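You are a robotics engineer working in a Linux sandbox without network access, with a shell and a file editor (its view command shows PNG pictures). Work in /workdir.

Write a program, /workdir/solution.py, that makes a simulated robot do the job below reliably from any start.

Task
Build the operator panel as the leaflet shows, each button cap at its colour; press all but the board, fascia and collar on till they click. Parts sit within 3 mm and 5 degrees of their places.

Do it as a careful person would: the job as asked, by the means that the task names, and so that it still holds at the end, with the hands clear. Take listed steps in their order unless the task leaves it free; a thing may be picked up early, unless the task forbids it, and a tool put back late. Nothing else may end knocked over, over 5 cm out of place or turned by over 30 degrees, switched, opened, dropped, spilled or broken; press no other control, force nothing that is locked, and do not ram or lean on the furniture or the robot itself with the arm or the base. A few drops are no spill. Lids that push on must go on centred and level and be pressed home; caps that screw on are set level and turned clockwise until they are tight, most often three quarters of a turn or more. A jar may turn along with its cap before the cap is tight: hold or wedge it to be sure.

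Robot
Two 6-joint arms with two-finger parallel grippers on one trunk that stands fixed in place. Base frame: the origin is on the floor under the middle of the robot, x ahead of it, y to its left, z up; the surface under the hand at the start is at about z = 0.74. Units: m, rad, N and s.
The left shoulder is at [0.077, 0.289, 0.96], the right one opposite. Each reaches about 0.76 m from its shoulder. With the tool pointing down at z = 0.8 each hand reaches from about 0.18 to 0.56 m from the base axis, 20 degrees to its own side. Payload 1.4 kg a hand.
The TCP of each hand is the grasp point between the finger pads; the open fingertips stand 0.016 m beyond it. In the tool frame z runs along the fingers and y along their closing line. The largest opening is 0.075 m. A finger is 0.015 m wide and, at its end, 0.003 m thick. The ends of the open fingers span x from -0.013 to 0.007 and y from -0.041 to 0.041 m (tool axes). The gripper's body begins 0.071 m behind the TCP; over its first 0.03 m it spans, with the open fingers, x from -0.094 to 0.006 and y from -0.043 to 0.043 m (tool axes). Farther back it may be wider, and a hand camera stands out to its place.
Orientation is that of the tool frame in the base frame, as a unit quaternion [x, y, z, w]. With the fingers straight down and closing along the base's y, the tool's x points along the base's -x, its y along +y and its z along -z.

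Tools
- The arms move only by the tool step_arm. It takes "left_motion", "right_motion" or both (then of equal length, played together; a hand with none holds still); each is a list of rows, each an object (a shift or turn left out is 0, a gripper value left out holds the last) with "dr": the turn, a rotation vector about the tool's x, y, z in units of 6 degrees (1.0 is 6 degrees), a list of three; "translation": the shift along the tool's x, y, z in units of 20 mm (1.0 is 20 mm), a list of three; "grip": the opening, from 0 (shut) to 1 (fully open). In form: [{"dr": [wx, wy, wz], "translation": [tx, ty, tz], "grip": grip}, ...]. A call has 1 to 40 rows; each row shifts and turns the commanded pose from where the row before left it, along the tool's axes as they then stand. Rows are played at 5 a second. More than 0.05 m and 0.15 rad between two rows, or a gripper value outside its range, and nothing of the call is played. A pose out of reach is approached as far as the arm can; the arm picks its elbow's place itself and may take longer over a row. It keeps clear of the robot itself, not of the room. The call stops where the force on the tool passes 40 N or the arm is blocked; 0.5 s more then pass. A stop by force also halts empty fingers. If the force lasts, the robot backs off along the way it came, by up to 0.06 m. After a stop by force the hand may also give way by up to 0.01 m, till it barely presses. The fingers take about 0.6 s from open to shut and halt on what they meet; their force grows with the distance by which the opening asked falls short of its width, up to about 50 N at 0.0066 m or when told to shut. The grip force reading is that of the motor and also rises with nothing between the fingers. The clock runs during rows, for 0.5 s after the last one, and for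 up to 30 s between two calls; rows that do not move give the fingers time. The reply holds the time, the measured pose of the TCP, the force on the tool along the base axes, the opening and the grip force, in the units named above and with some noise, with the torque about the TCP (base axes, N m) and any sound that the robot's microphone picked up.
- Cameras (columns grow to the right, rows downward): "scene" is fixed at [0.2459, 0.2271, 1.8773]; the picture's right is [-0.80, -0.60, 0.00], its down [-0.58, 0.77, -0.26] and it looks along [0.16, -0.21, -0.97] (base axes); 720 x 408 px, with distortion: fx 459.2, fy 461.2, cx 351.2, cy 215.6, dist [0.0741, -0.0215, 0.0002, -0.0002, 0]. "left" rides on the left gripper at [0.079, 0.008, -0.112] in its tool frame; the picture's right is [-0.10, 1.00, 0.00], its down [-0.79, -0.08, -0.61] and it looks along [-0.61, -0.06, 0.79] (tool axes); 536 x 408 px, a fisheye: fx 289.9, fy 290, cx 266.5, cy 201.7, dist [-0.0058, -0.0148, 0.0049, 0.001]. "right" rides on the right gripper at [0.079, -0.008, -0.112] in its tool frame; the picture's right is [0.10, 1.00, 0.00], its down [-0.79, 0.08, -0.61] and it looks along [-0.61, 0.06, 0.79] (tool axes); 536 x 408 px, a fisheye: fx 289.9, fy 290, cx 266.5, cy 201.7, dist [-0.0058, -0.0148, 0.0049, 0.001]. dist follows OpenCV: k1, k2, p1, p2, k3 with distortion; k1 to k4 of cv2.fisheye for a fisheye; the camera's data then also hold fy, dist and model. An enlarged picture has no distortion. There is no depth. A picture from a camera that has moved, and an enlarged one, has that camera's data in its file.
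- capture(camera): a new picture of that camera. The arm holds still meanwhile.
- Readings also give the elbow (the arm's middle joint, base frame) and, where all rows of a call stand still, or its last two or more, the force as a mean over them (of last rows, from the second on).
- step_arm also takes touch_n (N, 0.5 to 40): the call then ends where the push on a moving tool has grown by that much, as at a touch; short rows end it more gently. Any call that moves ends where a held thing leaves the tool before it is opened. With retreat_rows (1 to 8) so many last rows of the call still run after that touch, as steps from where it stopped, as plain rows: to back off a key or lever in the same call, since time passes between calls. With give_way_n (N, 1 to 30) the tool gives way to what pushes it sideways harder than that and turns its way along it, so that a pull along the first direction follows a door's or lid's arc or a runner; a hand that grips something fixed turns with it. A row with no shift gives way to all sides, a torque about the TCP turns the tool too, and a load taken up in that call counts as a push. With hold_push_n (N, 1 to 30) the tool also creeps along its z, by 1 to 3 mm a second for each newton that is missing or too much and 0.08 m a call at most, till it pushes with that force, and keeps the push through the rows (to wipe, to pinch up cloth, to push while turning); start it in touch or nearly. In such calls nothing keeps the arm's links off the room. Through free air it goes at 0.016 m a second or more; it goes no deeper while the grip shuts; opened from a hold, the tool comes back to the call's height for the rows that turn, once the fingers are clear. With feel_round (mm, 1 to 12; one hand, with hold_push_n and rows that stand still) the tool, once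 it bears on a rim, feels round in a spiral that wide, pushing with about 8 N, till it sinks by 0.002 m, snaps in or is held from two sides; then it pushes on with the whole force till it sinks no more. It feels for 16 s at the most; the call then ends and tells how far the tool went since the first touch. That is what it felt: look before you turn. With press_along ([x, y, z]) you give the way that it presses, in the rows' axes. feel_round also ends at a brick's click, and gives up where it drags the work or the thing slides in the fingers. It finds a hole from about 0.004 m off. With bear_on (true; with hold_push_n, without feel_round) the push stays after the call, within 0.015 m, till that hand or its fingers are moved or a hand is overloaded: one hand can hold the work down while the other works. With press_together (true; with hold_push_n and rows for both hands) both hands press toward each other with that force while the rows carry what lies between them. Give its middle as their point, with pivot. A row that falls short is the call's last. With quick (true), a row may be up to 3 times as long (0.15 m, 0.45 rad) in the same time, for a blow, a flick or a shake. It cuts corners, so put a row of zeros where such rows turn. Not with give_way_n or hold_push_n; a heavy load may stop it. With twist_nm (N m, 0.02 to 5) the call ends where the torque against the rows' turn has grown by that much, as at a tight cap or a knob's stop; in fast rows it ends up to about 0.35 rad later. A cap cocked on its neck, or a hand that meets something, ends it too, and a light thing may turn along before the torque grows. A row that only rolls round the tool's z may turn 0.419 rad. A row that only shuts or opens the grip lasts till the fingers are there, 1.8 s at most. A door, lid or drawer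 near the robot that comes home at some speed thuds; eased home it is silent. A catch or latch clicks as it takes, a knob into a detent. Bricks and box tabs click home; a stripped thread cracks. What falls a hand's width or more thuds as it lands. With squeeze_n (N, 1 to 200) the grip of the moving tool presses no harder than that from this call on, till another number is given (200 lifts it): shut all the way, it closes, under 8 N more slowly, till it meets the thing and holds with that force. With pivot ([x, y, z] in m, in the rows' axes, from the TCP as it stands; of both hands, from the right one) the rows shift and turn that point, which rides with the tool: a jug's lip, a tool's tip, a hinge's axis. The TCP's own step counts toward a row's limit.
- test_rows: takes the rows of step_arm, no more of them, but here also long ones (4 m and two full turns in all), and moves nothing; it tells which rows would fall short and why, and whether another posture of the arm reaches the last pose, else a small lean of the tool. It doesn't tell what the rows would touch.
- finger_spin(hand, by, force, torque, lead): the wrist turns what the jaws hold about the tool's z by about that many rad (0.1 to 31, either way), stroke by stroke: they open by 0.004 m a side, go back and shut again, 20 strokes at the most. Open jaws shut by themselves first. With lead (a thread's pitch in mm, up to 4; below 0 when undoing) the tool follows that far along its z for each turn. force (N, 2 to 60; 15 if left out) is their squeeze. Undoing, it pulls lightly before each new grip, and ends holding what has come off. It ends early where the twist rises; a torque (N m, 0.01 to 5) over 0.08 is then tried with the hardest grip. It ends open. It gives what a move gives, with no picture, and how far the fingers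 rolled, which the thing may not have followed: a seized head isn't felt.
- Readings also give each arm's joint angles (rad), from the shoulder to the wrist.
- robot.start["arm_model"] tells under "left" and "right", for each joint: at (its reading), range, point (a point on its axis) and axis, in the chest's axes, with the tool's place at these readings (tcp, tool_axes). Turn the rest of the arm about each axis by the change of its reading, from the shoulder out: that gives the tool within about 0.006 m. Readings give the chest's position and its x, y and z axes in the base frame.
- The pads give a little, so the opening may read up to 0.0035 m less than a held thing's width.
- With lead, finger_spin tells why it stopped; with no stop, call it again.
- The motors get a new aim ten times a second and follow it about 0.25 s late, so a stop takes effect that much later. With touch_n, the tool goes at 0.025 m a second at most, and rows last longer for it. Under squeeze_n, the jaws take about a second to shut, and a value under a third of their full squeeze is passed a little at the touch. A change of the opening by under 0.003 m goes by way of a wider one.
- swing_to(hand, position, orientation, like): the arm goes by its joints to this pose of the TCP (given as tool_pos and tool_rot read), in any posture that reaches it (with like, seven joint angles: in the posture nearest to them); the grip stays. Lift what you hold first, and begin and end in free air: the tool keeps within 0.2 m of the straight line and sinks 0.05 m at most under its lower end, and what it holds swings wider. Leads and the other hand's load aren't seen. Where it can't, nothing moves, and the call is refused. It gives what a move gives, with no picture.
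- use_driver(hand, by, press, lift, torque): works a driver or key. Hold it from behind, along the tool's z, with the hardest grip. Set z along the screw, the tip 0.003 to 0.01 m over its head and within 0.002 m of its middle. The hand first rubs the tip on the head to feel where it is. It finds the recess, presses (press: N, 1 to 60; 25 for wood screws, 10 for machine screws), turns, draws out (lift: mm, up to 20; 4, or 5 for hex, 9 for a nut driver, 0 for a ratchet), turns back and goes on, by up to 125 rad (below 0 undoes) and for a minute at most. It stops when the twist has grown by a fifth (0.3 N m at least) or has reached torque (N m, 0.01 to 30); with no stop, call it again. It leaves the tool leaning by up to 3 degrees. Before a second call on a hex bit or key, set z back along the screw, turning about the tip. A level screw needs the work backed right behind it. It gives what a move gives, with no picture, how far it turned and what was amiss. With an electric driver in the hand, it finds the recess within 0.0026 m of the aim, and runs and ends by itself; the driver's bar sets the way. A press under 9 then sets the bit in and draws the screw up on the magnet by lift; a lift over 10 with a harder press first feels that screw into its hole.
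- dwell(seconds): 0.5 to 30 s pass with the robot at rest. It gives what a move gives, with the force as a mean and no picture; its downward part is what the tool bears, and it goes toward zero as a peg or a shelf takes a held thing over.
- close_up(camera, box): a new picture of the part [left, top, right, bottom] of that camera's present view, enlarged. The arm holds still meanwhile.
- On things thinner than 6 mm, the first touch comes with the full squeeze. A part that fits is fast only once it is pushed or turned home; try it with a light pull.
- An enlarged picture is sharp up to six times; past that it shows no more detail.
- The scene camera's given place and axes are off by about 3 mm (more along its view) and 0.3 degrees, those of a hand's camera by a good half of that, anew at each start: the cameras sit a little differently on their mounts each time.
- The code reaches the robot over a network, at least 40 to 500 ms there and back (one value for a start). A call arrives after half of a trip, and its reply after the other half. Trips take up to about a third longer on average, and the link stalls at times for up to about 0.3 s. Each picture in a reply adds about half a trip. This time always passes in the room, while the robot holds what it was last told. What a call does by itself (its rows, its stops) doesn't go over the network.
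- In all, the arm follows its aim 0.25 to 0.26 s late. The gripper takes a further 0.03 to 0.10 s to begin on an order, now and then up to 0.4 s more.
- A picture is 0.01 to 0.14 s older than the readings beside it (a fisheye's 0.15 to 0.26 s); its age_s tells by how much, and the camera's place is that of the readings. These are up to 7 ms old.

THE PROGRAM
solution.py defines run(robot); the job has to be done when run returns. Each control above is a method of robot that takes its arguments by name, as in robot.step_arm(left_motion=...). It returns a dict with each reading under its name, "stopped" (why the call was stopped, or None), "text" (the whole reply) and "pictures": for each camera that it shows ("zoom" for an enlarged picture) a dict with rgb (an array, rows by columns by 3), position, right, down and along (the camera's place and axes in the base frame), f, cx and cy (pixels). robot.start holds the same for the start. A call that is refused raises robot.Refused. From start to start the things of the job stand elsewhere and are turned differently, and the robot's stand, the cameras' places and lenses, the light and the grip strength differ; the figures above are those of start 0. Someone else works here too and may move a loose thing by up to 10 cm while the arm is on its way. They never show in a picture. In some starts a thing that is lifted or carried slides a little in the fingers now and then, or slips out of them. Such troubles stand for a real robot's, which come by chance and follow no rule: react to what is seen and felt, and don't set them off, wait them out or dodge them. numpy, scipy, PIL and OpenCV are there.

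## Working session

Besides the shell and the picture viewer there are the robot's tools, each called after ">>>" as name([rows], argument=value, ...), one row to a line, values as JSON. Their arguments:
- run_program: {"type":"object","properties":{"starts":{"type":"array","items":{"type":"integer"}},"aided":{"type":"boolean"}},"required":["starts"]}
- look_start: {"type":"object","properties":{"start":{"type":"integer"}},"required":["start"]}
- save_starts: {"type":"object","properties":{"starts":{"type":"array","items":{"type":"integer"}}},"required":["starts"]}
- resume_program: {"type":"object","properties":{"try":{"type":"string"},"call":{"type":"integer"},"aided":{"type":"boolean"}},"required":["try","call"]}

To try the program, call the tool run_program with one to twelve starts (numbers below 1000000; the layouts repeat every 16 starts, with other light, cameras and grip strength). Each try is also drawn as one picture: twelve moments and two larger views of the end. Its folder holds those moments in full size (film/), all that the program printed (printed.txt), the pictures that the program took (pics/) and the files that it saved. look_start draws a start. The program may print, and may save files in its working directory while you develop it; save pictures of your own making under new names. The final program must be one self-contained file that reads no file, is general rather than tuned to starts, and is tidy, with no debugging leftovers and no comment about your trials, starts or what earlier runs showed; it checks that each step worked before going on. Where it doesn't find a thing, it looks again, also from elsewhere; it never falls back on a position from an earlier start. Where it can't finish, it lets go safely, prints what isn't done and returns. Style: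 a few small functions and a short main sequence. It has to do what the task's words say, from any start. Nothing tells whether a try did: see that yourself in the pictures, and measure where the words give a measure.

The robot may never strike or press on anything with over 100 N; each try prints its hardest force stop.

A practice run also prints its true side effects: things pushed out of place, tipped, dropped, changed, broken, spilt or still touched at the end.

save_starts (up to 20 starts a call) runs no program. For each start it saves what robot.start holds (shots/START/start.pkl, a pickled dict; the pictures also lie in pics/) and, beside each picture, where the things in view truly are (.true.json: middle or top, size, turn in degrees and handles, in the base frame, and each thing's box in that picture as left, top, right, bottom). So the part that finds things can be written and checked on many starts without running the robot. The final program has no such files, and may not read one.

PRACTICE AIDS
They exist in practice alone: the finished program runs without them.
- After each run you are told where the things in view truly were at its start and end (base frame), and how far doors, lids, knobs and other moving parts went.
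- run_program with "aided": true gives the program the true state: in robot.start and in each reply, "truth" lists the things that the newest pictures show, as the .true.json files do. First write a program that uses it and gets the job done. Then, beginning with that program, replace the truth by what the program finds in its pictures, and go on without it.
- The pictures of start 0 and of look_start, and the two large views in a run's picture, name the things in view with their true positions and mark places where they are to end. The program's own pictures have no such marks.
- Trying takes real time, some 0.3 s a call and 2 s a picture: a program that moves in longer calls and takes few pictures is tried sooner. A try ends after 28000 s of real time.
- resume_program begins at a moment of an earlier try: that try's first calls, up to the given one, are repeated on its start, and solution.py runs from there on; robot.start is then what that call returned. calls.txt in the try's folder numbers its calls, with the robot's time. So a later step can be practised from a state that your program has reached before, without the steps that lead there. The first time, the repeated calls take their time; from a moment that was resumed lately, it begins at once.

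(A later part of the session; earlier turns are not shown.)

```bash
cd /workdir && cat src/8_skills.py src/9_main.py
```

```text
# ---------------------------------------------------------------- moving among the things

SAFE = 92


def outside(arm, width):
    """Points on the hand and on what it holds, in the tool's frame."""
    points, spread = FINE_HAND
    hold = arm.hold
    load = [apply(inv(hold.tool), np.r_[underside(hold.thing, 0), hold.thing.points[::9]])] if hold else []
    return np.vstack([points[::3] + spread[::3] * max(arm.width, width or 0), *load])


def is_free(arm, relief, poses, points):
    """Tells whether the tool can be at all of some poses."""
    points = apply(poses, points)
    return ((arm.calibration.joints(poses)[1] > 0).all() and relief.cost(points).max() == 0
            and arm.calibration.clearance(points).min() > -8)


def raised(arm, relief, pose, points):
    """A pose near another in which hand and load pass over everything but the leaflet."""
    back, lean = np.mgrid[-60:200:20, -20:21:10].reshape(2, -1)
    x, y = (inv(arm.base) @ pose @ WRIST)[:2, 3]
    axes = shift(*pose[:3, 3]) @ turn('z', np.arctan2(y, x))
    poses = axes @ shift(-back) @ turn('y', -lean * DEG) @ inv(axes) @ pose
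    poses = shift(z=np.maximum(SAFE - apply(poses, points)[..., 2].min(1), 0)) @ poses
    order = np.argsort(abs(back) + 3 * abs(lean) + 1000 * np.maximum(0.15 - arm.calibration.joints(poses)[1], 0))
    free = (k for k in order[:30] if is_free(arm, relief, sweep(arm.base, pose, poses[k], 15), points))
    return poses[next(free, order[0])]


def ways_between(arm, start, end):
    """Detours from one raised pose to another: none at first, then ever nearer in or farther out."""
    for back in (0, 40, -40, 80, -80, 120, 160):
        ways = [(arm.base - pose @ WRIST)[:2, 3] for pose in (start, end)]
        yield [shift(*way / norm(way) * back, abs(back) / 4) @ pose for way, pose in zip(ways, (start, end))]


def pass_over(arm, bench, target, width=None):
    """Moves up, over and down to a pose in free air."""
    relief = Relief(bench, bench.others(arm.hold and arm.hold.thing))
    points = outside(arm, width)
    start, end = (raised(arm, relief, pose, points) for pose in (arm.pose, target))
    free = (way for way in ways_between(arm, start, end) if is_free(arm, relief, sweep(arm.base, *way, 20), points))
    arm.go(start, *next(free, ()), end, target, step=25 if arm.hold else 35, width=width)


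def park(arm, bench):
    parking = arm.station(*PARKED)
    if norm((arm.pose - parking)[:3, 3]) > 40:
        pass_over(arm, bench, parking)


def travel(arm, bench, target, width=None):
    park(arm.other, bench)
    pass_over(arm, bench, target, width)


def lookouts(arms, bench, point):
    """Brings a hand to one lookout after another, first those that show a point best."""
    def distance(lookout):
        arm, pose = lookout
        return norm(arm.fisheye(point, pose) - (268, 150)) + norm((pose @ arm.mount)[:3, 3] - point)

    for arm, pose in sorted(((arm, arm.station(*station)) for arm in arms for station in SURVEY + SECOND_SURVEY),
                            key=distance):
        travel(arm, bench, pose, OPEN)
        yield arm


def search(arms, bench, point):
    """Looks over the table, first round a point, until nothing is missing."""
    if bench.missing():
        for arm in lookouts(arms, bench, point):
            bench.scan(arm)
            if not bench.missing():
                break


# ---------------------------------------------------------------- picking and placing

STANDING = np.array([10, 10, 0.5, 0.003, 0.003, 0.1])
GRIPPED = np.array([0.7, 0.5, 0.5, 0.01, 0.02, 0.01])
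SLID = np.array([6, 0.7, 6, 0.02, 0.25, 0.02])
SHIFTED = np.array([3, 3, 1, 0.003, 0.003, 0.01])
SEATED = np.array([2, 2, 4, 0.03, 0.03, 0.03])


class Hold:
    """A part in the hand; tool is the tool's pose in the part's frame."""

    def __init__(self, thing, tool, width):
        self.thing, self.tool, self.width = thing, tool, width

    def grasp(self):
        return Grasp(self.tool[None], np.array([self.width]), np.zeros(1))


def sight(arm, bench, thing):
    """Where a close look finds a loose part that has not been moved."""
    others = bench.others(thing)
    view = arm.look(thing.body(), 14)
    guess = view.search(thing.pieces, [thing.pose], 8, others)
    spread = STANDING * [1, 1, 1, 1, 1, 0.01 if thing.round else 1]
    seen, quality, _ = view.fit(thing.pieces, guess, spread, others, prior=thing.pose)
    if quality < 0.6:
        raise Lost(f'the {thing} is not where it was', thing)
    return seen


def pick(bench, move):
    arm, thing, grasp = move.arm, move.thing, move.grasp
    thing.pose = move.start
    above = max(thing.body()[:, 2].max() + 4 - apply(thing.pose @ grasp.tool, [0, 0, 16])[2], 12)
    travel(arm, bench, shift(z=above + 20) @ thing.pose @ grasp.tool, grasp.opening)
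    thing.pose = sight(arm, bench, thing)
    arm.settle(shift(z=above) @ thing.pose @ grasp.tool, 1)
    thing.pose = sight(arm, bench, thing)
    arm.settle(thing.pose @ grasp.tool, 1)
    arm.grip(0)
    if not -4.5 < arm.width - grasp.width < 1.5:
        let_go(arm, grasp.width)
        raise Lost(f'the {thing} was not gripped', thing)
    arm.sounds.clear()
    miss = untwist(inv(thing.pose @ grasp.tool @ PAD) @ arm.pose @ PAD) * [1, 0, 1, 0, 1, 0]
    arm.hold = Hold(thing, grasp.tool @ PAD @ twist(miss) @ inv(PAD), arm.width)
    arm.go(shift(z=30) @ arm.pose, step=8)


def let_go(arm, width):
    arm.hold = None
    arm.grip(width + PLAY)
    arm.go(shift(z=40) @ arm.pose, step=8)


def check_hold(view, bench, hold):
    """Measures how the part sits in the fingers, which it may have slid in."""
    thing = hold.thing
    others, pad, expected = bench.others(thing), view.tool @ PAD, view.tool @ inv(hold.tool)
    seen, quality, _ = view.fit(thing.pieces, expected, GRIPPED, others, axes=pad)
    if quality < 0.8:
        ways = np.mgrid[-1:2, -1:2].reshape(2, -1).T
        guesses = [pad @ shift(z=4 * way) @ turn('y', 0.15 * lean) @ inv(pad) @ expected for way, lean in ways]
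        guess = view.search(thing.pieces, guesses, 8, others)
        slid, better, _ = view.fit(thing.pieces, guess, SLID, others, axes=pad, prior=expected)
        if better > quality + 0.1:
            seen, quality = slid, better
    if quality < 0.4:
        raise Trouble(f'the {thing} is not seen in the hand')
    thing.pose, hold.tool = seen, inv(seen) @ view.tool


def joined(things):
    """The pieces of some things, in the frame of the first."""
    return [(apply(inv(things[0].pose) @ thing.pose, points), shade, solid)
            for thing in things for points, shade, solid in thing.pieces]


def move_along(things, pose):
    """Gives the first of some things a new pose, and the others with it."""
    change = level(pose) @ inv(things[0].pose)
    for thing in things:
        thing.pose = change @ thing.pose


def find_shift(view, landmarks, point, others):
    """How some things that belong together lie shifted from where they were, seen near a point.

    Their poses take up the level part of that shift.
    """
    home, pieces = landmarks[0].pose, joined(landmarks)
    seen, quality, _ = view.fit(pieces, view.search(pieces, [home], 8, others), SHIFTED, others,
                                axes=shift(*point), prior=home)
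    if quality < 0.5:
        raise Trouble(f'the {landmarks[0].kind} is not where it was')
    move_along(landmarks, seen)
    return seen @ inv(home)


def line_up(arm, bench, pose, landmarks, entry):
    """Brings the held part just over a pose among some landmarks; returns that pose as it is seen."""
    hold, thing = arm.hold, arm.hold.thing
    high = max(entry + 20, 42 * (thing.kind == 'board'))
    travel(arm, bench, shift(z=high) @ pose @ hold.tool)
    view = arm.look(np.r_[apply(pose, thing.points), apply(arm.pose @ inv(hold.tool), thing.points)], 35)
    check_hold(view, bench, hold)
    if landmarks:
        pose = find_shift(view, landmarks, pose[:3, 3], [thing]) @ pose
    arm.go(shift(z=entry + 10) @ pose @ hold.tool, step=8)
    arm.settle(shift(z=entry + 3) @ pose @ hold.tool, 0.6 if landmarks else 2)
    return pose


def height_over(arm, pose):
    return (arm.pose @ inv(arm.hold.tool) - pose)[2, 3]


def click_in(arm, pose, force):
    """Presses the held part into a pose until it clicks. Tells if it got there."""
    arm.touch(shift(z=4) @ pose @ arm.hold.tool, 3)
    for push, stir in ((force, 0), (3, 4), (force + 5, 0), (force + 10, 0)):
        height = height_over(arm, pose)
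        if not arm.clicked() and (height > 4 or not stir):
            arm.press(inv(arm.hold.tool)[:3, 3], np.clip(height + 1, 0, 8), push, stir)
    return arm.clicked() or height_over(arm, pose) < 2.5


def set_down(arm, pose):
    """Lowers the held part into a pose, stirring it if it catches. Tells if it got there."""
    arm.touch(shift(z=-5) @ pose @ arm.hold.tool, 3)
    for push, stir in ((1, 0), (2, 4), (3, 6)):
        if height_over(arm, pose) > 2.5:
            arm.press(PAD[:3, 3], min(height_over(arm, pose) + 1, 8), push, stir)
            arm.touch(shift(z=-5 - height_over(arm, pose)) @ arm.pose, 3)
    return height_over(arm, pose) < 2.5


def place(arm, bench, pose, landmarks=(), entry=0, force=0):
    """Puts the held part into a pose among some landmarks and lets it go."""
    hold, anchor = arm.hold, landmarks[0] if landmarks else bench.one('rack')
    offset = inv(anchor.pose) @ pose
    for _ in range(3):
        seen = line_up(arm, bench, anchor.pose @ offset, landmarks, entry)
        if click_in(arm, seen, force) if force else set_down(arm, seen):
            hold.thing.pose = anchor.pose @ offset
            return let_go(arm, hold.width)
        arm.go(shift(z=entry + 10) @ seen @ hold.tool, step=8)
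    raise Trouble(f'the {hold.thing} did not go into its place')


def put_aside(bench, move):
    """Stands the held part on the table, or a rivet in the rack."""
    place(move.arm, bench, move.end, *(([bench.one('rack')], 15) if move.thing.kind == 'rivet' else ()))


def thumb(arms, bench, thing, force):
    """Presses a part home from above with the fingertips. Returns the arm that did it."""
    presses = grasps_of(thing, presses_of(thing))
    costs = costs_at(arms, Relief(bench, bench.others(thing)), thing, presses, thing.pose) + presses.cost
    if costs.min() == np.inf:
        raise Trouble(f'the {thing} cannot be pressed')
    n, a, k = np.unravel_index(costs.argmin(), costs.shape)
    arm, tool = arms[a], turns_of(thing)[n] @ presses.tool[k]
    travel(arm, bench, shift(z=25) @ thing.pose @ tool, presses.opening[k])
    arm.sounds.clear()
    offset = inv(bench.one('housing').pose) @ thing.pose
    pose = find_shift(arm.look(thing.body(), 35), bench.panel(), thing.centre(), [thing]) @ thing.pose
    thing.pose = bench.one('housing').pose @ offset
    arm.settle(shift(z=9) @ pose @ tool, 1)
    arm.touch(shift(z=-4) @ pose @ tool, 2)
    for push in (force, force + 6, force + 12):
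        if not arm.clicked():
            arm.press(inv(tool)[:3, 3] + inv(tool)[:3, 2] * thing.size[2], 3, push)
    arm.go(shift(z=35) @ arm.pose, step=8)
    return arm


def inspect(arm, bench, thing):
    """Looks whether a part that was let go on the panel sits in its place."""
    view = arm.look(thing.body(), 30)
    panel, others = bench.panel(), bench.others(thing)
    before = thing.pose
    expected = find_shift(view, panel + [thing], before[:3, 3], []) @ before
    seen, quality, _ = view.fit(thing.pieces, expected, SEATED, others)
    error = inv(expected) @ seen
    if quality < 0.5 or norm(error[:2, 3]) > 2.5 or abs(apply(error, underside(thing, 0))[:, 2] - 0.5).max() > 3:
        thing.pose = thing.pose @ error
        raise Trouble(f'the {thing} does not sit in its place')


# ---------------------------------------------------------------- the job

class Seat:
    """A place on the panel: the part it takes, what carries it, and how it is entered.

    entry is the height at which the part first meets the panel; force is 0 if it doesn't click.
    """

    def __init__(self, kind, base, offset, entry, force):
        self.kind, self.base, self.offset, self.entry, self.force = kind, base, offset, entry, force
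        self.colour, self.done = None, False

    def __str__(self):
        return f'{self.colour} cap' if self.colour else self.kind

    def pose(self, bench):
        return bench.one(self.base).pose @ shift(*self.offset)

    def goals(self, bench):
        """The poses in which a part may be let go. The window may lean on its near edge."""
        leans = np.array([0, 5, 10, 15] if self.kind == 'window' else [0]) * DEG
        return self.pose(bench) @ shift(0, -24, 6) @ turn('x', leans) @ shift(0, 24, -6)

    def takes(self, thing):
        return thing.loose and thing.kind == self.kind and self.colour in (None, thing.colour)


def steps_of_leaflet():
    return [
        [Seat('board', 'housing', (0, 0, 12), 10, 0)],
        [Seat('screen', 'board', (*DISPLAY, 10.3), 7, 8)],
        [Seat('relay', 'board', (x, y, 6), 8, 12) for x, y in RELAYS],
        [Seat('fascia', 'housing', (0, 0, 35), 27, 0)],
        [Seat('rivet', 'fascia', (x, y, -2), 15, 6) for x, y in CORNERS],
        [Seat('window', 'fascia', (*DISPLAY, 7), 7, 8)],
        [Seat('cap', 'board', (x, -47, 37.5), 11, 13) for x in CAP_XS],
        [Seat('knob', 'board', (x, y, 37.5), 10, 10) for x, y in POTS],
        [Seat('collar', 'fascia', (*POST, 13), 19, 0)],
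        [Seat('mushroom', 'board', (*POST, 45), 10, 15)]]


def cleared(arms, bench, move):
    """A transfer, or the one that first has to take something out of its way."""
    keep_free = np.zeros((0, 3))
    for _ in range(4):
        if not move.blockers:
            return move
        blocker, keep_free = move.blockers[0], np.r_[keep_free, move.room]
        cost, move = plan(bench, arms, blocker, None, keep_free)
        if cost == np.inf:
            break
    raise Trouble(f'the {blocker} cannot be taken out of the way')


def next_transfer(arms, bench, seats):
    """Shares out the parts among some seats; returns one seat and the next transfer toward it."""
    parts = [thing for thing in bench.things if any(seat.takes(thing) for seat in seats)]
    plans = {(i, j): plan(bench, arms, part, seat.goals(bench))
             for i, seat in enumerate(seats) for j, part in enumerate(parts) if seat.takes(part)}
    costs = np.full((len(seats), len(parts)), 99.0)
    for pair, (cost, _) in plans.items():
        costs[pair] = min(cost, 99)
    pairs = [pair for pair in zip(*linear_sum_assignment(costs)) if costs[pair] < 99]
    if not pairs:
        raise Trouble(f'no {seats[0].kind} can be brought to its place')
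    pair = min(pairs, key=lambda pair: costs[pair])
    return seats[pair[0]], cleared(arms, bench, plans[pair][1])


def early_transfer(arms, bench, seats):
    """A transfer for a part that the growing panel would hem in, if there is one."""
    home = bench.one('housing').pose
    panel = [Thing(seat.kind, home @ shift(*seat.offset)) for seat in seats if seat.base == 'housing']
    for thing in [thing for thing in bench.things if thing.loose and thing.size[0] < 100]:
        now, later = (costs_at(arms, Relief(bench, bench.others(thing) + more), thing, grasps_of(thing), thing.pose).min()
                      for more in ([], panel))
        if later > now + TRANSFER:
            cost, move = plan(bench, arms, thing, None, apply(home @ shift(y=100), underside(panel[-1], 50)))
            if cost < np.inf:
                return cleared(arms, bench, move)
    return None


def read_colours(arms, bench, seats):
    """Gives each cap's seat the colour of the bar under it on the fascia."""
    names = [cap.colour for cap in bench.all('cap')]
    bars = [[(seat.offset[0] + x, -68.6, 13) for x in range(-7, 8)] for seat in seats]
    fascia = bench.one('fascia')
    for arm in lookouts(arms, bench, apply(fascia.pose, [0, -68, 13])):
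        view = arm.look(fascia.body(), 5)
        seen, quality, _ = view.fit(fascia.pieces, view.search(fascia.pieces, [fascia.pose], 8), SHIFTED)
        pixels = view.pixels(apply(seen, bars))
        masks = dict(view.colours, blue=view.colours['blue'] | view.colours['bench'])
        shares = np.array([view.at(np.float32(masks[name]), pixels).mean(1) for name in names])
        caps, places = linear_sum_assignment(shares, maximize=True)
        if quality > 0.5 and len(caps) == len(seats) and shares[caps, places].min() > 0.5:
            for cap, k in zip(caps, places):
                seats[k].colour = names[cap]
            return
    raise Trouble('the colours on the fascia could not be matched with the caps')


def fit_part(arms, bench, move, seat):
    """Puts the held part into its seat and makes sure that it is home."""
    arm, thing = move.arm, move.thing
    leaning = tilt(move.end) > 0.01
    place(arm, bench, move.end, bench.panel(), seat.entry, 0 if leaning else seat.force)
    if seat.force and not arm.clicked():
        thing.pose = seat.pose(bench)
        arm = thumb(arms, bench, thing, seat.force)
    if not (seat.force and arm.clicked()):
        inspect(arm, bench, thing)
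    thing.loose, seat.done = False, True


def find_panel(arms, bench):
    """Looks where the housing and what is on it stand now."""
    panel = bench.panel()
    for arm in islice(lookouts(arms, bench, panel[0].centre()), 6):
        view = arm.look(panel[0].body(), 100)
        patches = [rectangle(view, blob, 20) for blob in blobs(~view.colours['bench'] & ~view.hand, 2000)]
        guesses = [T @ turn('z', np.pi * (T[0, 1] < 0)) for T, length, width in patches if 200 < length < 360]
        for guess in [panel[0].pose, *guesses]:
            seen, quality, _ = view.locate(joined(panel), guess, RESTING, 40, tries=3)
            if quality > 0.6:
                return move_along(panel, seen)
    raise Trouble('the housing was not found again')


def free_hands(arms, bench):
    """Stands a part that is still held in a free place, and forgets one that has slipped out."""
    for arm in arms:
        hold = arm.hold
        if hold and arm.still_holds():
            _, move = plan(bench, [arm], hold.thing, None, hold=hold)
            if not move:
                raise Trouble(f'there is no free place for the {hold.thing}')
            put_aside(bench, move)
        elif hold:
            arm.hold = None
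            bench.things.remove(hold.thing)


def recover(arms, bench, trouble):
    """After a trouble, empties the hands and brings what is known of the table up to date."""
    point = max(arms, key=lambda arm: norm((arm.pose - arm.station(*PARKED))[:3, 3])).pose[:3, 3] * [1, 1, 0]
    free_hands(arms, bench)
    if isinstance(trouble, Lost):
        bench.things.remove(trouble.thing)
    else:
        find_panel(arms, bench)
    search(arms, bench, point)


def persist(arms, bench, work):
    """Does a piece of work, and tries it again after a trouble."""
    trouble = None
    for _ in range(5):
        try:
            if trouble:
                recover(arms, bench, trouble)
            return work()
        except Trouble as error:
            trouble = error
            print(f'{error}; looking again')
    raise trouble


def make_room(arms, bench, seats):
    """Fetches the parts that the growing panel would hem in."""
    for _ in range(12):
        move = early_transfer(arms, bench, seats)
        if not move:
            break
        pick(bench, move)
        put_aside(bench, move)


def fill_seat(arms, bench, seats):
    """Fills one of the open seats of a step, by as many transfers as that takes."""
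    if seats[0].kind == 'cap' and not seats[0].colour:
        read_colours(arms, bench, seats)
    for _ in range(12):
        seat, move = next_transfer(arms, bench, [seat for seat in seats if not seat.done])
        pick(bench, move)
        if move.final:
            return fit_part(arms, bench, move, seat)
        put_aside(bench, move)
    raise Trouble(f'no {seats[0].kind} got to its place')


def run(robot):
    arms, bench = [Arm(robot, side) for side in BASES], None
    arms[0].other, arms[1].other = arms[::-1]
    steps = steps_of_leaflet()
    seats = sum(steps, [])
    try:
        bench = first_look(arms)
        search(arms, bench, bench.one('housing').centre())
        persist(arms, bench, partial(make_room, arms, bench, seats))
        for step in steps:
            for _ in step:
                persist(arms, bench, partial(fill_seat, arms, bench, step))
    except (Trouble, robot.Refused) as error:
        print(f'Stopped: {error}')
    if bench:
        for arm in arms:
            park(arm, bench)
    left = [str(seat) for seat in seats if not seat.done]
    print('Not fitted: ' + ', '.join(left) if left else 'The panel is built.')
```

```bash
cd /workdir && cat src/1_geom.py src/2_kin.py src/3_shapes.py src/5_arm.py
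```

```text
"""Builds the operator panel with two arms and their hand cameras.

Lengths are in millimetres, angles in radians, heights from the table top. A pose is a
4 x 4 matrix. A part's own frame has its origin under its middle, x to the operator's
right and y away from the operator.
"""
import re
from copy import copy
from functools import cached_property, partial
from itertools import islice

import cv2
import numpy as np
from numpy.linalg import inv, norm
from scipy.optimize import least_squares, linear_sum_assignment
from scipy.spatial import KDTree
from scipy.spatial.transform import Rotation

DEG = np.pi / 180
TABLE = np.array([0, 0, 740])


class Trouble(Exception):
    """A step went wrong."""


class Lost(Trouble):
    """A part is not where it was thought to be."""

    def __init__(self, message, thing):
        super().__init__(message)
        self.thing = thing


# ---------------------------------------------------------------- poses

def shift(x=0, y=0, z=0):
    offset = np.stack(np.broadcast_arrays(x, y, z), -1)
    T = np.tile(np.eye(4), offset.shape[:-1] + (1, 1))
    T[..., :3, 3] = offset
    return T


def turn(axis, angle):
    i, j = {'x': (1, 2), 'y': (2, 0), 'z': (0, 1)}[axis]
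    T = np.tile(np.eye(4), np.shape(angle) + (1, 1))
    T[..., i, i] = T[..., j, j] = np.cos(angle)
    T[..., j, i] = np.sin(angle)
    T[..., i, j] = -T[..., j, i]
    return T


def twist(v):
    """The pose of a shift and a rotation vector."""
    T = shift(*v[:3])
    T[:3, :3] = Rotation.from_rotvec(v[3:]).as_matrix()
    return T


def untwist(T):
    return np.concatenate([T[..., :3, 3], Rotation.from_matrix(T[..., :3, :3]).as_rotvec()], -1)


def apply(T, points):
    return np.asarray(points) @ np.swapaxes(T[..., :3, :3], -1, -2) + (
        T[..., None, :3, 3] if T.ndim > 2 else T[:3, 3])


def heading(T):
    """The turn of a pose about the vertical, taken from its y axis."""
    return np.arctan2(-T[..., 0, 1], T[..., 1, 1])


def tilt(T):
    return np.arccos(np.clip(T[..., 2, 2], -1, 1))


def wrap(angle):
    return (angle + np.pi) % (2 * np.pi) - np.pi


def level(T, z=0):
    """The upright pose at height z under a pose."""
    return shift(T[0, 3], T[1, 3], z) @ turn('z', heading(T))


DOWN = turn('y', np.pi)


def aim(point, yaw, pitch):
    """A tool pose with a level closing line; pitch leans the fingers forward."""
    return shift(*point) @ turn('z', yaw) @ turn('y', -pitch) @ DOWN


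# ---------------------------------------------------------------- arm kinematics

BASES = {'left': (60, 300, 220), 'right': (60, -300, 220)}
UPPER, FORE, KINK = 264, np.hypot(245, 60), np.arctan2(60, 245)
WRIST = shift(-44, 0, -166.3)
LOW = np.array([-2.2, -1.536, KINK + 0.15, -1.536, -1.536, -2.059])
HIGH = np.array([2.2, 2.059, 3.054, 1.536, 1.536, 2.059])
HAND_CORNERS = np.array([(x, side * y, z) for side in (1, -1) for x, y, z in (
    (6, 40, 16), (16, 62, -60), (-110, 62, -60), (100, 26, -101), (110, 26, -120), (110, 0, -120), (100, 26, -139))])
STIFFNESS = np.array([80, 80, 80, 10, 10, 10]) * 1000


def forward(q):
    """The tool pose, from the arm's base, for joint angles."""
    a, b, c, d, e, f = np.moveaxis(q, -1, 0)
    return (turn('z', a) @ shift(20) @ turn('y', b) @ shift(z=UPPER) @ turn('y', c - np.pi / 2)
            @ shift(245, 0, 60) @ turn('y', d - np.pi / 2) @ shift(z=-74) @ turn('x', e)
            @ turn('z', f) @ DOWN @ inv(WRIST))


def inverse(T):
    """Joint angles for a tool pose; out of reach, the elbow's angle is past its limit."""
    x, y, z = np.moveaxis((T @ WRIST)[..., :3, 3], -1, 0)
    a = np.arctan2(y, x)
    M = turn('z', -a) @ T @ DOWN
    lean = np.arctan2(M[..., 0, 2], M[..., 2, 2])
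    r, z = np.hypot(x, y) - 20 + 74 * np.sin(lean), z + 74 * np.cos(lean)
    cosine = (r * r + z * z - UPPER ** 2 - FORE ** 2) / (2 * UPPER * FORE)
    bend = np.arccos(np.clip(cosine, -1, 1)) - np.maximum(cosine - 1, 0) * 10
    b = np.arctan2(r, z) - np.arctan2(FORE * np.sin(bend), UPPER + FORE * np.cos(bend))
    return np.stack([a, b, bend + KINK, lean + np.pi - b - bend - KINK,
                     -np.arcsin(np.clip(M[..., 1, 2], -1, 1)),
                     np.arctan2(M[..., 1, 0], M[..., 1, 1])], -1)


def weight_torques(q):
    """What the arm's weight puts on each joint, up to a factor."""
    _, b, c, d, e, _ = np.moveaxis(q, -1, 0)
    hand = np.sin(b + c + d) * np.cos(e)
    fore = 0.392 * np.sin(b + c) - 0.096 * np.cos(b + c) + 0.12 * hand
    return np.stack([0 * b, 0.58 * np.sin(b) + fore, fore, hand,
                     -np.cos(b + c + d) * np.sin(e), 0 * b], -1)


class Calibration:
    """Links the readings of an arm to where its tool truly is.

    The terms are joint offsets, sag per joint, the pose of the base and that of the tool.
    """
    SPREAD = np.array([0.05] * 6 + [0.04] * 6 + [30, 30, 10, 0.015, 0.015, 0.07]
                      + [1, 1, 1.5, 0.006, 0.006, 0.006])

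    def __init__(self, side):
        self.base = shift(*BASES[side])
        self.terms = np.zeros(len(self.SPREAD))
        self.sights = []

    def parts(self, terms):
        return terms[:6], terms[6:12], self.base @ twist(terms[12:18]), twist(terms[18:])

    def true_pose(self, reading, terms=None):
        offset, sag, base, tool = self.parts(self.terms if terms is None else terms)
        q = inverse(inv(self.base) @ reading)
        return base @ forward(q + offset + sag * weight_torques(q)) @ tool

    def clearance(self, points):
        """How far sets of points stay from the robot's beam and the foot of the arm."""
        offset, _, base, _ = self.parts(self.terms)
        x, y, z = np.moveaxis(apply(turn('z', -offset[0]) @ inv(base), points), -1, 0)
        foot = np.hypot(x, y) - np.interp(z, (-90, 0), (40, 62))
        return np.minimum(np.maximum(x - 96, z + 110), foot).min(-1)

    def joints(self, T):
        """The joint readings at which the tool is truly at T, and the room to the arm's limits."""
        offset, sag, base, tool = self.parts(self.terms)
        q = true = inverse(inv(base) @ T @ inv(tool))
        for _ in range(3):
            q = true - offset - sag * weight_torques(q)
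        room = np.minimum(q - LOW, HIGH - q)
        room[..., 2] = np.minimum(room[..., 2], true[..., 2] - LOW[2]) - 0.05
        return q, np.minimum(room.min(-1), 0.03 + self.clearance(apply(T, HAND_CORNERS)) / 80)

    def command(self, T, force=0, point=(0, 0, 0)):
        """The command that holds the tool at T while a point of its frame presses down.

        The joints are springs, so each is led by the torque that the force needs of it.
        """
        q = np.clip(self.joints(T)[0], LOW, HIGH)
        ahead, behind = (apply(forward(q[..., None, :] + np.eye(6) * step), [point])[..., 0, 2]
                         for step in (1e-4, -1e-4))
        return self.base @ forward(q - np.asarray(force)[..., None] * (ahead - behind) / 2e-4 / STIFFNESS)

    def learn(self, reading, seen, landmark, covariance):
        """Refits the terms after a landmark of known pose was seen from the tool."""
        floor = np.diag(np.square([0.3, 0.3, 0.3, 0.002, 0.002, 0.002]))
        whiten = np.linalg.cholesky(inv(covariance + floor)).T
        self.sights.append((reading, seen, inv(landmark), whiten))
        readings, seens, homes, whitens = map(np.array, zip(*self.sights))

        def misfit(scaled):
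            error = untwist(homes @ self.true_pose(readings, scaled * self.SPREAD) @ seens)
            error = (whitens @ error[..., None])[..., 0]
            return np.r_[(error / (1 + (error ** 2).sum(1, keepdims=True) / 16) ** 0.3).ravel(), scaled]

        self.terms = least_squares(misfit, self.terms / self.SPREAD, max_nfev=30).x * self.SPREAD


# ---------------------------------------------------------------- shapes

DARKER, EITHER, LIGHTER, UNSEEN = -1, 0, 1, None
CAP_XS = (-70, -42, -14, 14, 42, 70)
CORNERS = ((-108, 63), (108, 63), (108, -63), (-108, -63))
POTS = ((-85, 32), (-85, -8))
RELAYS = ((-48, -19), (44, -19))
RACK_XS = (-66, -22, 22, 66)
POST = (75, 18)
DISPLAY = (-12, 22)


def ring(x, y, z, hx, hy=None, r=None):
    """A level outline: a circle of radius hx, or a rectangle with corners of radius r."""
    hy, r = (hx, hx) if hy is None else (hy, r or 0)
    angle = (np.arange(4)[:, None] + np.linspace(0, 1, 9 if r > 1 else 2)) * np.pi / 2
    sx, sy = np.array([[1, -1, -1, 1], [1, 1, -1, -1]])[..., None]
    return np.stack([x + sx * (hx - r) + r * np.cos(angle), y + sy * (hy - r) + r * np.sin(angle),
                     z + 0 * angle], -1).reshape(-1, 3)


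def line(shade, *outline):
    """A visible outline, with the shade of its inside against its outside."""
    return ring(*outline), shade, False


def block(shade, x, y, heights, *size):
    """A solid prism. It shows its silhouette and hides what lies behind it."""
    return np.vstack([ring(x, y, z, *size) for z in heights]), shade, True


def lathe(shade, x, y, *profile):
    """A convex solid of revolution through (height, radius) pairs."""
    return np.vstack([ring(x, y, z, r) for z, r in profile]), shade, True


def frame(heights, hx, hy, x0, x1, y0, y1):
    """Four solid bars between a rectangle and an opening in it."""
    spans = ((-hx, x0, -hy, hy), (x1, hx, -hy, hy), (x0, x1, -hy, y0), (x0, x1, y1, hy))
    return [block(UNSEEN, (a + b) / 2, (c + d) / 2, heights, (b - a) / 2, (d - c) / 2)
            for a, b, c, d in spans]


def silhouette(solid):
    """The outline of a solid that is hollow or made of other pieces."""
    return solid[0], solid[1], False


SHAPES = {
    'housing': [
        silhouette(block(EITHER, 0, 0, (2.6, 40), 120, 75, 5)),
        line(LIGHTER, 0, 0, 40, 120, 75, 5), line(DARKER, 0, 0, 40, 117, 72, 1),
        *frame((0, 40), 120, 75, -117, 117, -72, 72), block(UNSEEN, 0, 0, (0, 5), 117, 72),
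        block(UNSEEN, 0, 84, (12, 29), 7.5, 9),
        *[piece for x, y in CORNERS for piece in (
            line(LIGHTER, x, y, 40, 8), line(DARKER, x, y, 40, 3), block(UNSEEN, x, y, (0, 39.5), 7))],
        *[line(EITHER, x, y, 11.6, 4.7) for x, y in ((-88, 52), (0, 52), (88, 52), (0, -52))],
        *[lathe(EITHER, x, -52, (11.6, 2), (19.6, 2), (21.6, 0.8)) for x in (-88, 88)]],
    'rack': [
        block(EITHER, 0, 0, (0.6, 18), 90, 14, 3), line(LIGHTER, 0, 0, 18, 90, 14, 3),
        *[line(DARKER, x, 0, 18, 3.45) for x in RACK_XS]],
    'leaflet': [block(UNSEEN, 0, 108 + z / 5, (z, z + 24), 214, 112 - z / 5) for z in range(0, 312, 24)],
    'board': [
        block(EITHER, 0, 0, (0, 2), 98, 64, 1.5),
        *[line(EITHER, x, -52, 2, 2.9) for x in (-88, 88)],
        *[piece for x in CAP_XS for piece in (
            block(EITHER, x, -47, (2, 8.9), 6, 6),
            lathe(LIGHTER, x, -47, (8.9, 3), (44.4, 3), (46, 1.4)))],
        *[piece for x, y in POTS for piece in (
            block(EITHER, x, y, (2, 10.7), 7, 7),
            lathe(EITHER, x, y, (10.7, 3.4), (44.4, 3.4), (46, 1.8)))],
        block(EITHER, *POST, (2, 19.6), 12, 12),
        lathe(EITHER, *POST, (19.6, 7.7), (52, 7.7), (54, 5.7)),
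        block(EITHER, -2, -18, (2, 22), 15, 10.5), block(EITHER, 50, 55, (2, 12.7), 20, 5),
        block(EITHER, *DISPLAY, (2, 9.7), 33, 13), block(UNSEEN, *DISPLAY, (9.7, 16), 28, 8.5),
        *[piece for x, y in RELAYS for piece in (
            block(EITHER, x, y, (2, 5.6), 11, 9), line(LIGHTER, x, y, 13.6, 5.5, 3.5),
            block(UNSEEN, x, y, (5.6, 13), 6, 4))]],
    'fascia': [
        silhouette(block(DARKER, 0, 0, (5, 13), 120, 75, 5)),
        *frame((5, 13), 120, 75, -50, 26, 4, 40),
        line(EITHER, *DISPLAY, 13, 38, 18), line(EITHER, *POST, 13, 9.1),
        *[line(DARKER, x, y, 13, 3.5) for x, y in CORNERS],
        *[line(EITHER, x, y, 13, 4.2) for x, y in POTS],
        *[piece for x in CAP_XS for piece in (
            line(DARKER, x, -47, 13, 4), line(LIGHTER, x, -68.6, 13, 9.3, 1.8))]],
    'screen': [block(EITHER, 0, 0, (0.5, 15), 36, 15.8, 1.2), line(EITHER, 0, 0, 15.3, 33.5, 13)],
    'relay': [block(EITHER, 0, 0, (0.5, 18.8), 11, 8.9, 0.6), line(EITHER, 0, 0, 18.8, 11, 8.9, 1.1)],
    'rivet': [lathe(EITHER, 0, 0, (15.2, 7), (24.5, 7), (26, 5.9)), line(EITHER, 0, 0, 26, 5.9),
              lathe(EITHER, 0, 0, (0, 1.3), (2.35, 2.8), (15.2, 2.8))],
    'window': [block(EITHER, 0, 0, (6, 14.5), 44, 24, 3), line(LIGHTER, 0, 0, 14.5, 44, 24, 3),
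               line(DARKER, 0, 0, 14.5, 34, 14), block(UNSEEN, 0, 0, (0, 6), 37, 17)],
    'cap': [lathe(EITHER, 0, 0, (0.3, 9), (14.7, 9), (16, 8)), line(EITHER, 0, 0, 16, 8)],
    'knob': [lathe(EITHER, 0, 0, (0.4, 10.9), (16.6, 10.9), (17.8, 10)), line(EITHER, 0, 0, 17.8, 10)],
    'collar': [block(EITHER, 0, 0, (0.5, 8.8), 22), line(LIGHTER, 0, 0, 8.8, 22), line(DARKER, 0, 0, 8.8, 8.7)],
    'mushroom': [lathe(EITHER, 0, 0, (10, 18), (19, 18), (21.7, 16)), line(EITHER, 0, 0, 21.7, 16),
                 block(EITHER, 0, 0, (0.4, 10), 12)],
}
SYMMETRY = {'housing': 1, 'leaflet': 1, 'board': 1, 'fascia': 1, 'rack': 2, 'screen': 2, 'relay': 2, 'window': 2}


class Thing:
    """Something on the table, with the pose at which it was last seen."""

    def __init__(self, kind, pose, colour=None):
        self.kind, self.pose, self.colour = kind, pose, colour
        self.pieces = SHAPES[kind]
        self.solids = [points for points, _, solid in self.pieces if solid]
        self.points = np.vstack(self.solids)
        self.boxes = np.array([[points.min(0), points.max(0)] for points in self.solids])
        self.size = self.points.max(0) * [2, 2, 1]
        self.middle = np.array([0, 0, self.size[2] / 2])
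        self.round = kind not in SYMMETRY
        self.sureness = 0
        self.loose = kind not in ('housing', 'rack', 'leaflet')

    def __str__(self):
        return f'{self.colour} cap' if self.kind == 'cap' else self.kind

    def body(self):
        return apply(self.pose, self.points)

    def centre(self):
        return apply(self.pose, self.middle)


# ---------------------------------------------------------------- arms

OPEN = 75
FISHEYE = np.array([536, 408])


def sweep(base, start, end, step):
    """Poses from start to end, the wrist going round the arm's base and the tool turning evenly."""
    ends = []
    for T in (start, end):
        x, y, z = (inv(base) @ T @ WRIST)[:3, 3]
        yaw, roll, lean = Rotation.from_matrix((T @ DOWN)[:3, :3]).as_euler('ZXY')
        ends.append(np.array([np.arctan2(y, x), np.hypot(x, y), z, wrap(yaw - np.arctan2(y, x)), roll, lean]))

    def poses(count):
        a, r, z, yaw, roll, lean = np.linspace(*ends, count + 1).T
        return (base @ turn('z', a) @ shift(r, 0, z) @ turn('z', yaw) @ turn('x', roll)
                @ turn('y', lean) @ DOWN @ inv(WRIST))

    trial = poses(16)
    moves = untwist(inv(trial[:-1]) @ trial[1:])
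    bends = abs(np.diff(np.clip(inverse(inv(base) @ trial), LOW, HIGH), axis=0))
    longest = max(norm(moves[:, :3], axis=1).max() / step, norm(moves[:, 3:], axis=1).max() / 0.13, bends.max() / 0.17)
    return poses(int(16 * longest) + 1)[1:]


class Arm:
    """One arm, moved by true poses of its tool."""

    def __init__(self, robot, side):
        self.robot, self.side = robot, side
        self.calibration = Calibration(side)
        self.base = self.calibration.base
        self.sounds, self.hold, self.other = [], None, None
        self.take(robot.dwell(seconds=1))
        self.picture = robot.capture(camera=side)['pictures'][side]
        self.given_mount = inv(self.reading) @ picture_pose(self.picture)
        self.mount = self.given_mount
        self.gain = np.ones(3)

    def take(self, reply):
        side = self.side
        self.reading = twist(np.r_[np.multiply(reply[side + '_tool_pos'], 1000) - TABLE,
                                   Rotation.from_quat(reply[side + '_tool_rot']).as_rotvec()])
        self.width = reply[side + '_width'] * 1000
        self.reply, self.at_rest = reply, False
        self.sounds += re.findall(r'\b(snap|click|pop)\b', ' '.join(re.findall('heard:.*', reply.get('text', ''))))

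    @property
    def pose(self):
        return self.calibration.true_pose(self.reading)

    def clicked(self):
        """Tells whether a part has clicked home, and not popped out again, since the last pick."""
        return bool(self.sounds) and self.sounds[-1] != 'pop'

    def still_holds(self):
        self.take(self.robot.dwell(seconds=0.5))
        return self.width > self.hold.width - 4

    def step(self, rows, **options):
        self.take(self.robot.step_arm(**{self.side + '_motion': rows}, **options))

    def rows(self, commands):
        """The rows that lead from where the tool is through some commands."""
        commands = np.concatenate([[self.reading], commands])
        moves = untwist(inv(commands[:-1]) @ commands[1:])
        return [{'translation': list(move[:3] / 20), 'dr': list(move[3:] / (6 * DEG))} for move in moves]

    def go(self, *stations, step=40, width=None):
        """Moves through some poses in free air, step millimetres a row at the most."""
        starts = [self.pose, *stations[:-1]]
        path = np.concatenate([sweep(self.base, a, b, step) for a, b in zip(starts, stations)])
        rows = self.rows(self.calibration.command(path)) + [{}]
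        if width is not None:
            rows[0]['grip'] = min(width / OPEN, 1)
        for first in range(0, len(rows), 40):
            self.step(rows[first:first + 40])
            if self.reply['stopped']:
                raise Trouble(f"the {self.side} arm was stopped: {self.reply['stopped']}")

    def settle(self, pose, tolerance):
        """Moves to a pose nearby and corrects what the joints' friction leaves over."""
        self.go(pose, step=8)
        for _ in range(4):
            miss = (self.pose - pose)[:3, 3]
            if norm(miss[:2]) < tolerance and abs(miss[2]) < 2:
                break
            self.go(shift(z=np.clip(miss[2], -1, 1)) @ pose, step=8)

    def touch(self, pose, force):
        """Moves slowly to a pose below, or until something is met."""
        self.step(self.rows(self.calibration.command(sweep(self.base, self.pose, pose, 3))) + [{}], touch_n=force)

    def press(self, point, depth, force, stir=0):
        """Presses a point of the tool's frame down and eases off; it may stir meanwhile."""
        count = 24 if stir else 5
        forces = force * np.r_[np.linspace(0, 1, 8), np.ones(count), np.linspace(1, 0, 6)]
        angle = np.pad(np.linspace(0, 4 * np.pi, count), (8, 6))
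        radius = stir * np.minimum(angle, 2 * np.pi) / (2 * np.pi)
        poses = shift(radius * np.cos(angle), radius * np.sin(angle),
                      -depth * np.minimum(np.arange(1, len(forces) + 1) / 6, 1)) @ self.pose
        self.step(self.rows(self.calibration.command(poses, forces, point)) + [{}])

    def grip(self, width):
        self.step([{'grip': min(width / OPEN, 1)}, {}, {}, {}])

    def station(self, inward, radius, z, pitch, swivel=0):
        """A pose by its bearing from the arm's base toward the other arm; angles in degrees."""
        bearing = inward * DEG * (1 if self.side == 'right' else -1)
        return (shift(*BASES[self.side][:2]) @ turn('z', bearing) @ shift(radius, 0, z)
                @ turn('z', swivel * DEG) @ turn('y', -pitch * DEG) @ DOWN)

    def fisheye(self, points, tool):
        """Where points lie in the camera's whole picture when the tool is at some pose."""
        local = apply(inv(tool @ self.mount), points)
        off = norm(local[..., :2], axis=-1, keepdims=True) + 1e-9
        return (local[..., :2] / off * np.arctan2(off, local[..., 2:]) * self.picture['f']
                + [self.picture['cx'], self.picture['cy']])

    def come_to_rest(self):
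        """Waits till the arm has stood still for longer than a picture takes to arrive."""
        for _ in range(5):
            if not self.at_rest:
                before = self.reading
                self.take(self.robot.dwell(seconds=0.5))
                self.at_rest = norm((self.reading - before)[:3, 3]) < 2

    def close_up(self, box):
        self.come_to_rest()
        picture = self.robot.close_up(camera=self.side, box=[int(edge) for edge in box])['pictures']['zoom']
        self.reading = picture_pose(picture) @ inv(self.given_mount)
        return View(picture, self.pose @ self.mount, self.pose, self.width, self.gain)

    def look(self, points, margin=10):
        """A close-up of some points and a margin round them."""
        padded = np.concatenate([np.atleast_2d(points) + way for way in np.r_[np.eye(3), -np.eye(3)] * margin])
        pixels = np.clip(self.fisheye(padded, self.pose), 0, FISHEYE)
        half = np.maximum(np.ptp(pixels, axis=0) / 2, 45)
        middle = np.clip((pixels.min(0) + pixels.max(0)) / 2, half, FISHEYE - half)
        return self.close_up([*(middle - half), *(middle + half)])

    def learn(self, view, seen, covariance, home):
        """Improves the calibration with a landmark that was seen at one pose and is at another."""
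        self.calibration.learn(self.reading, inv(view.tool) @ seen, home, covariance)
```

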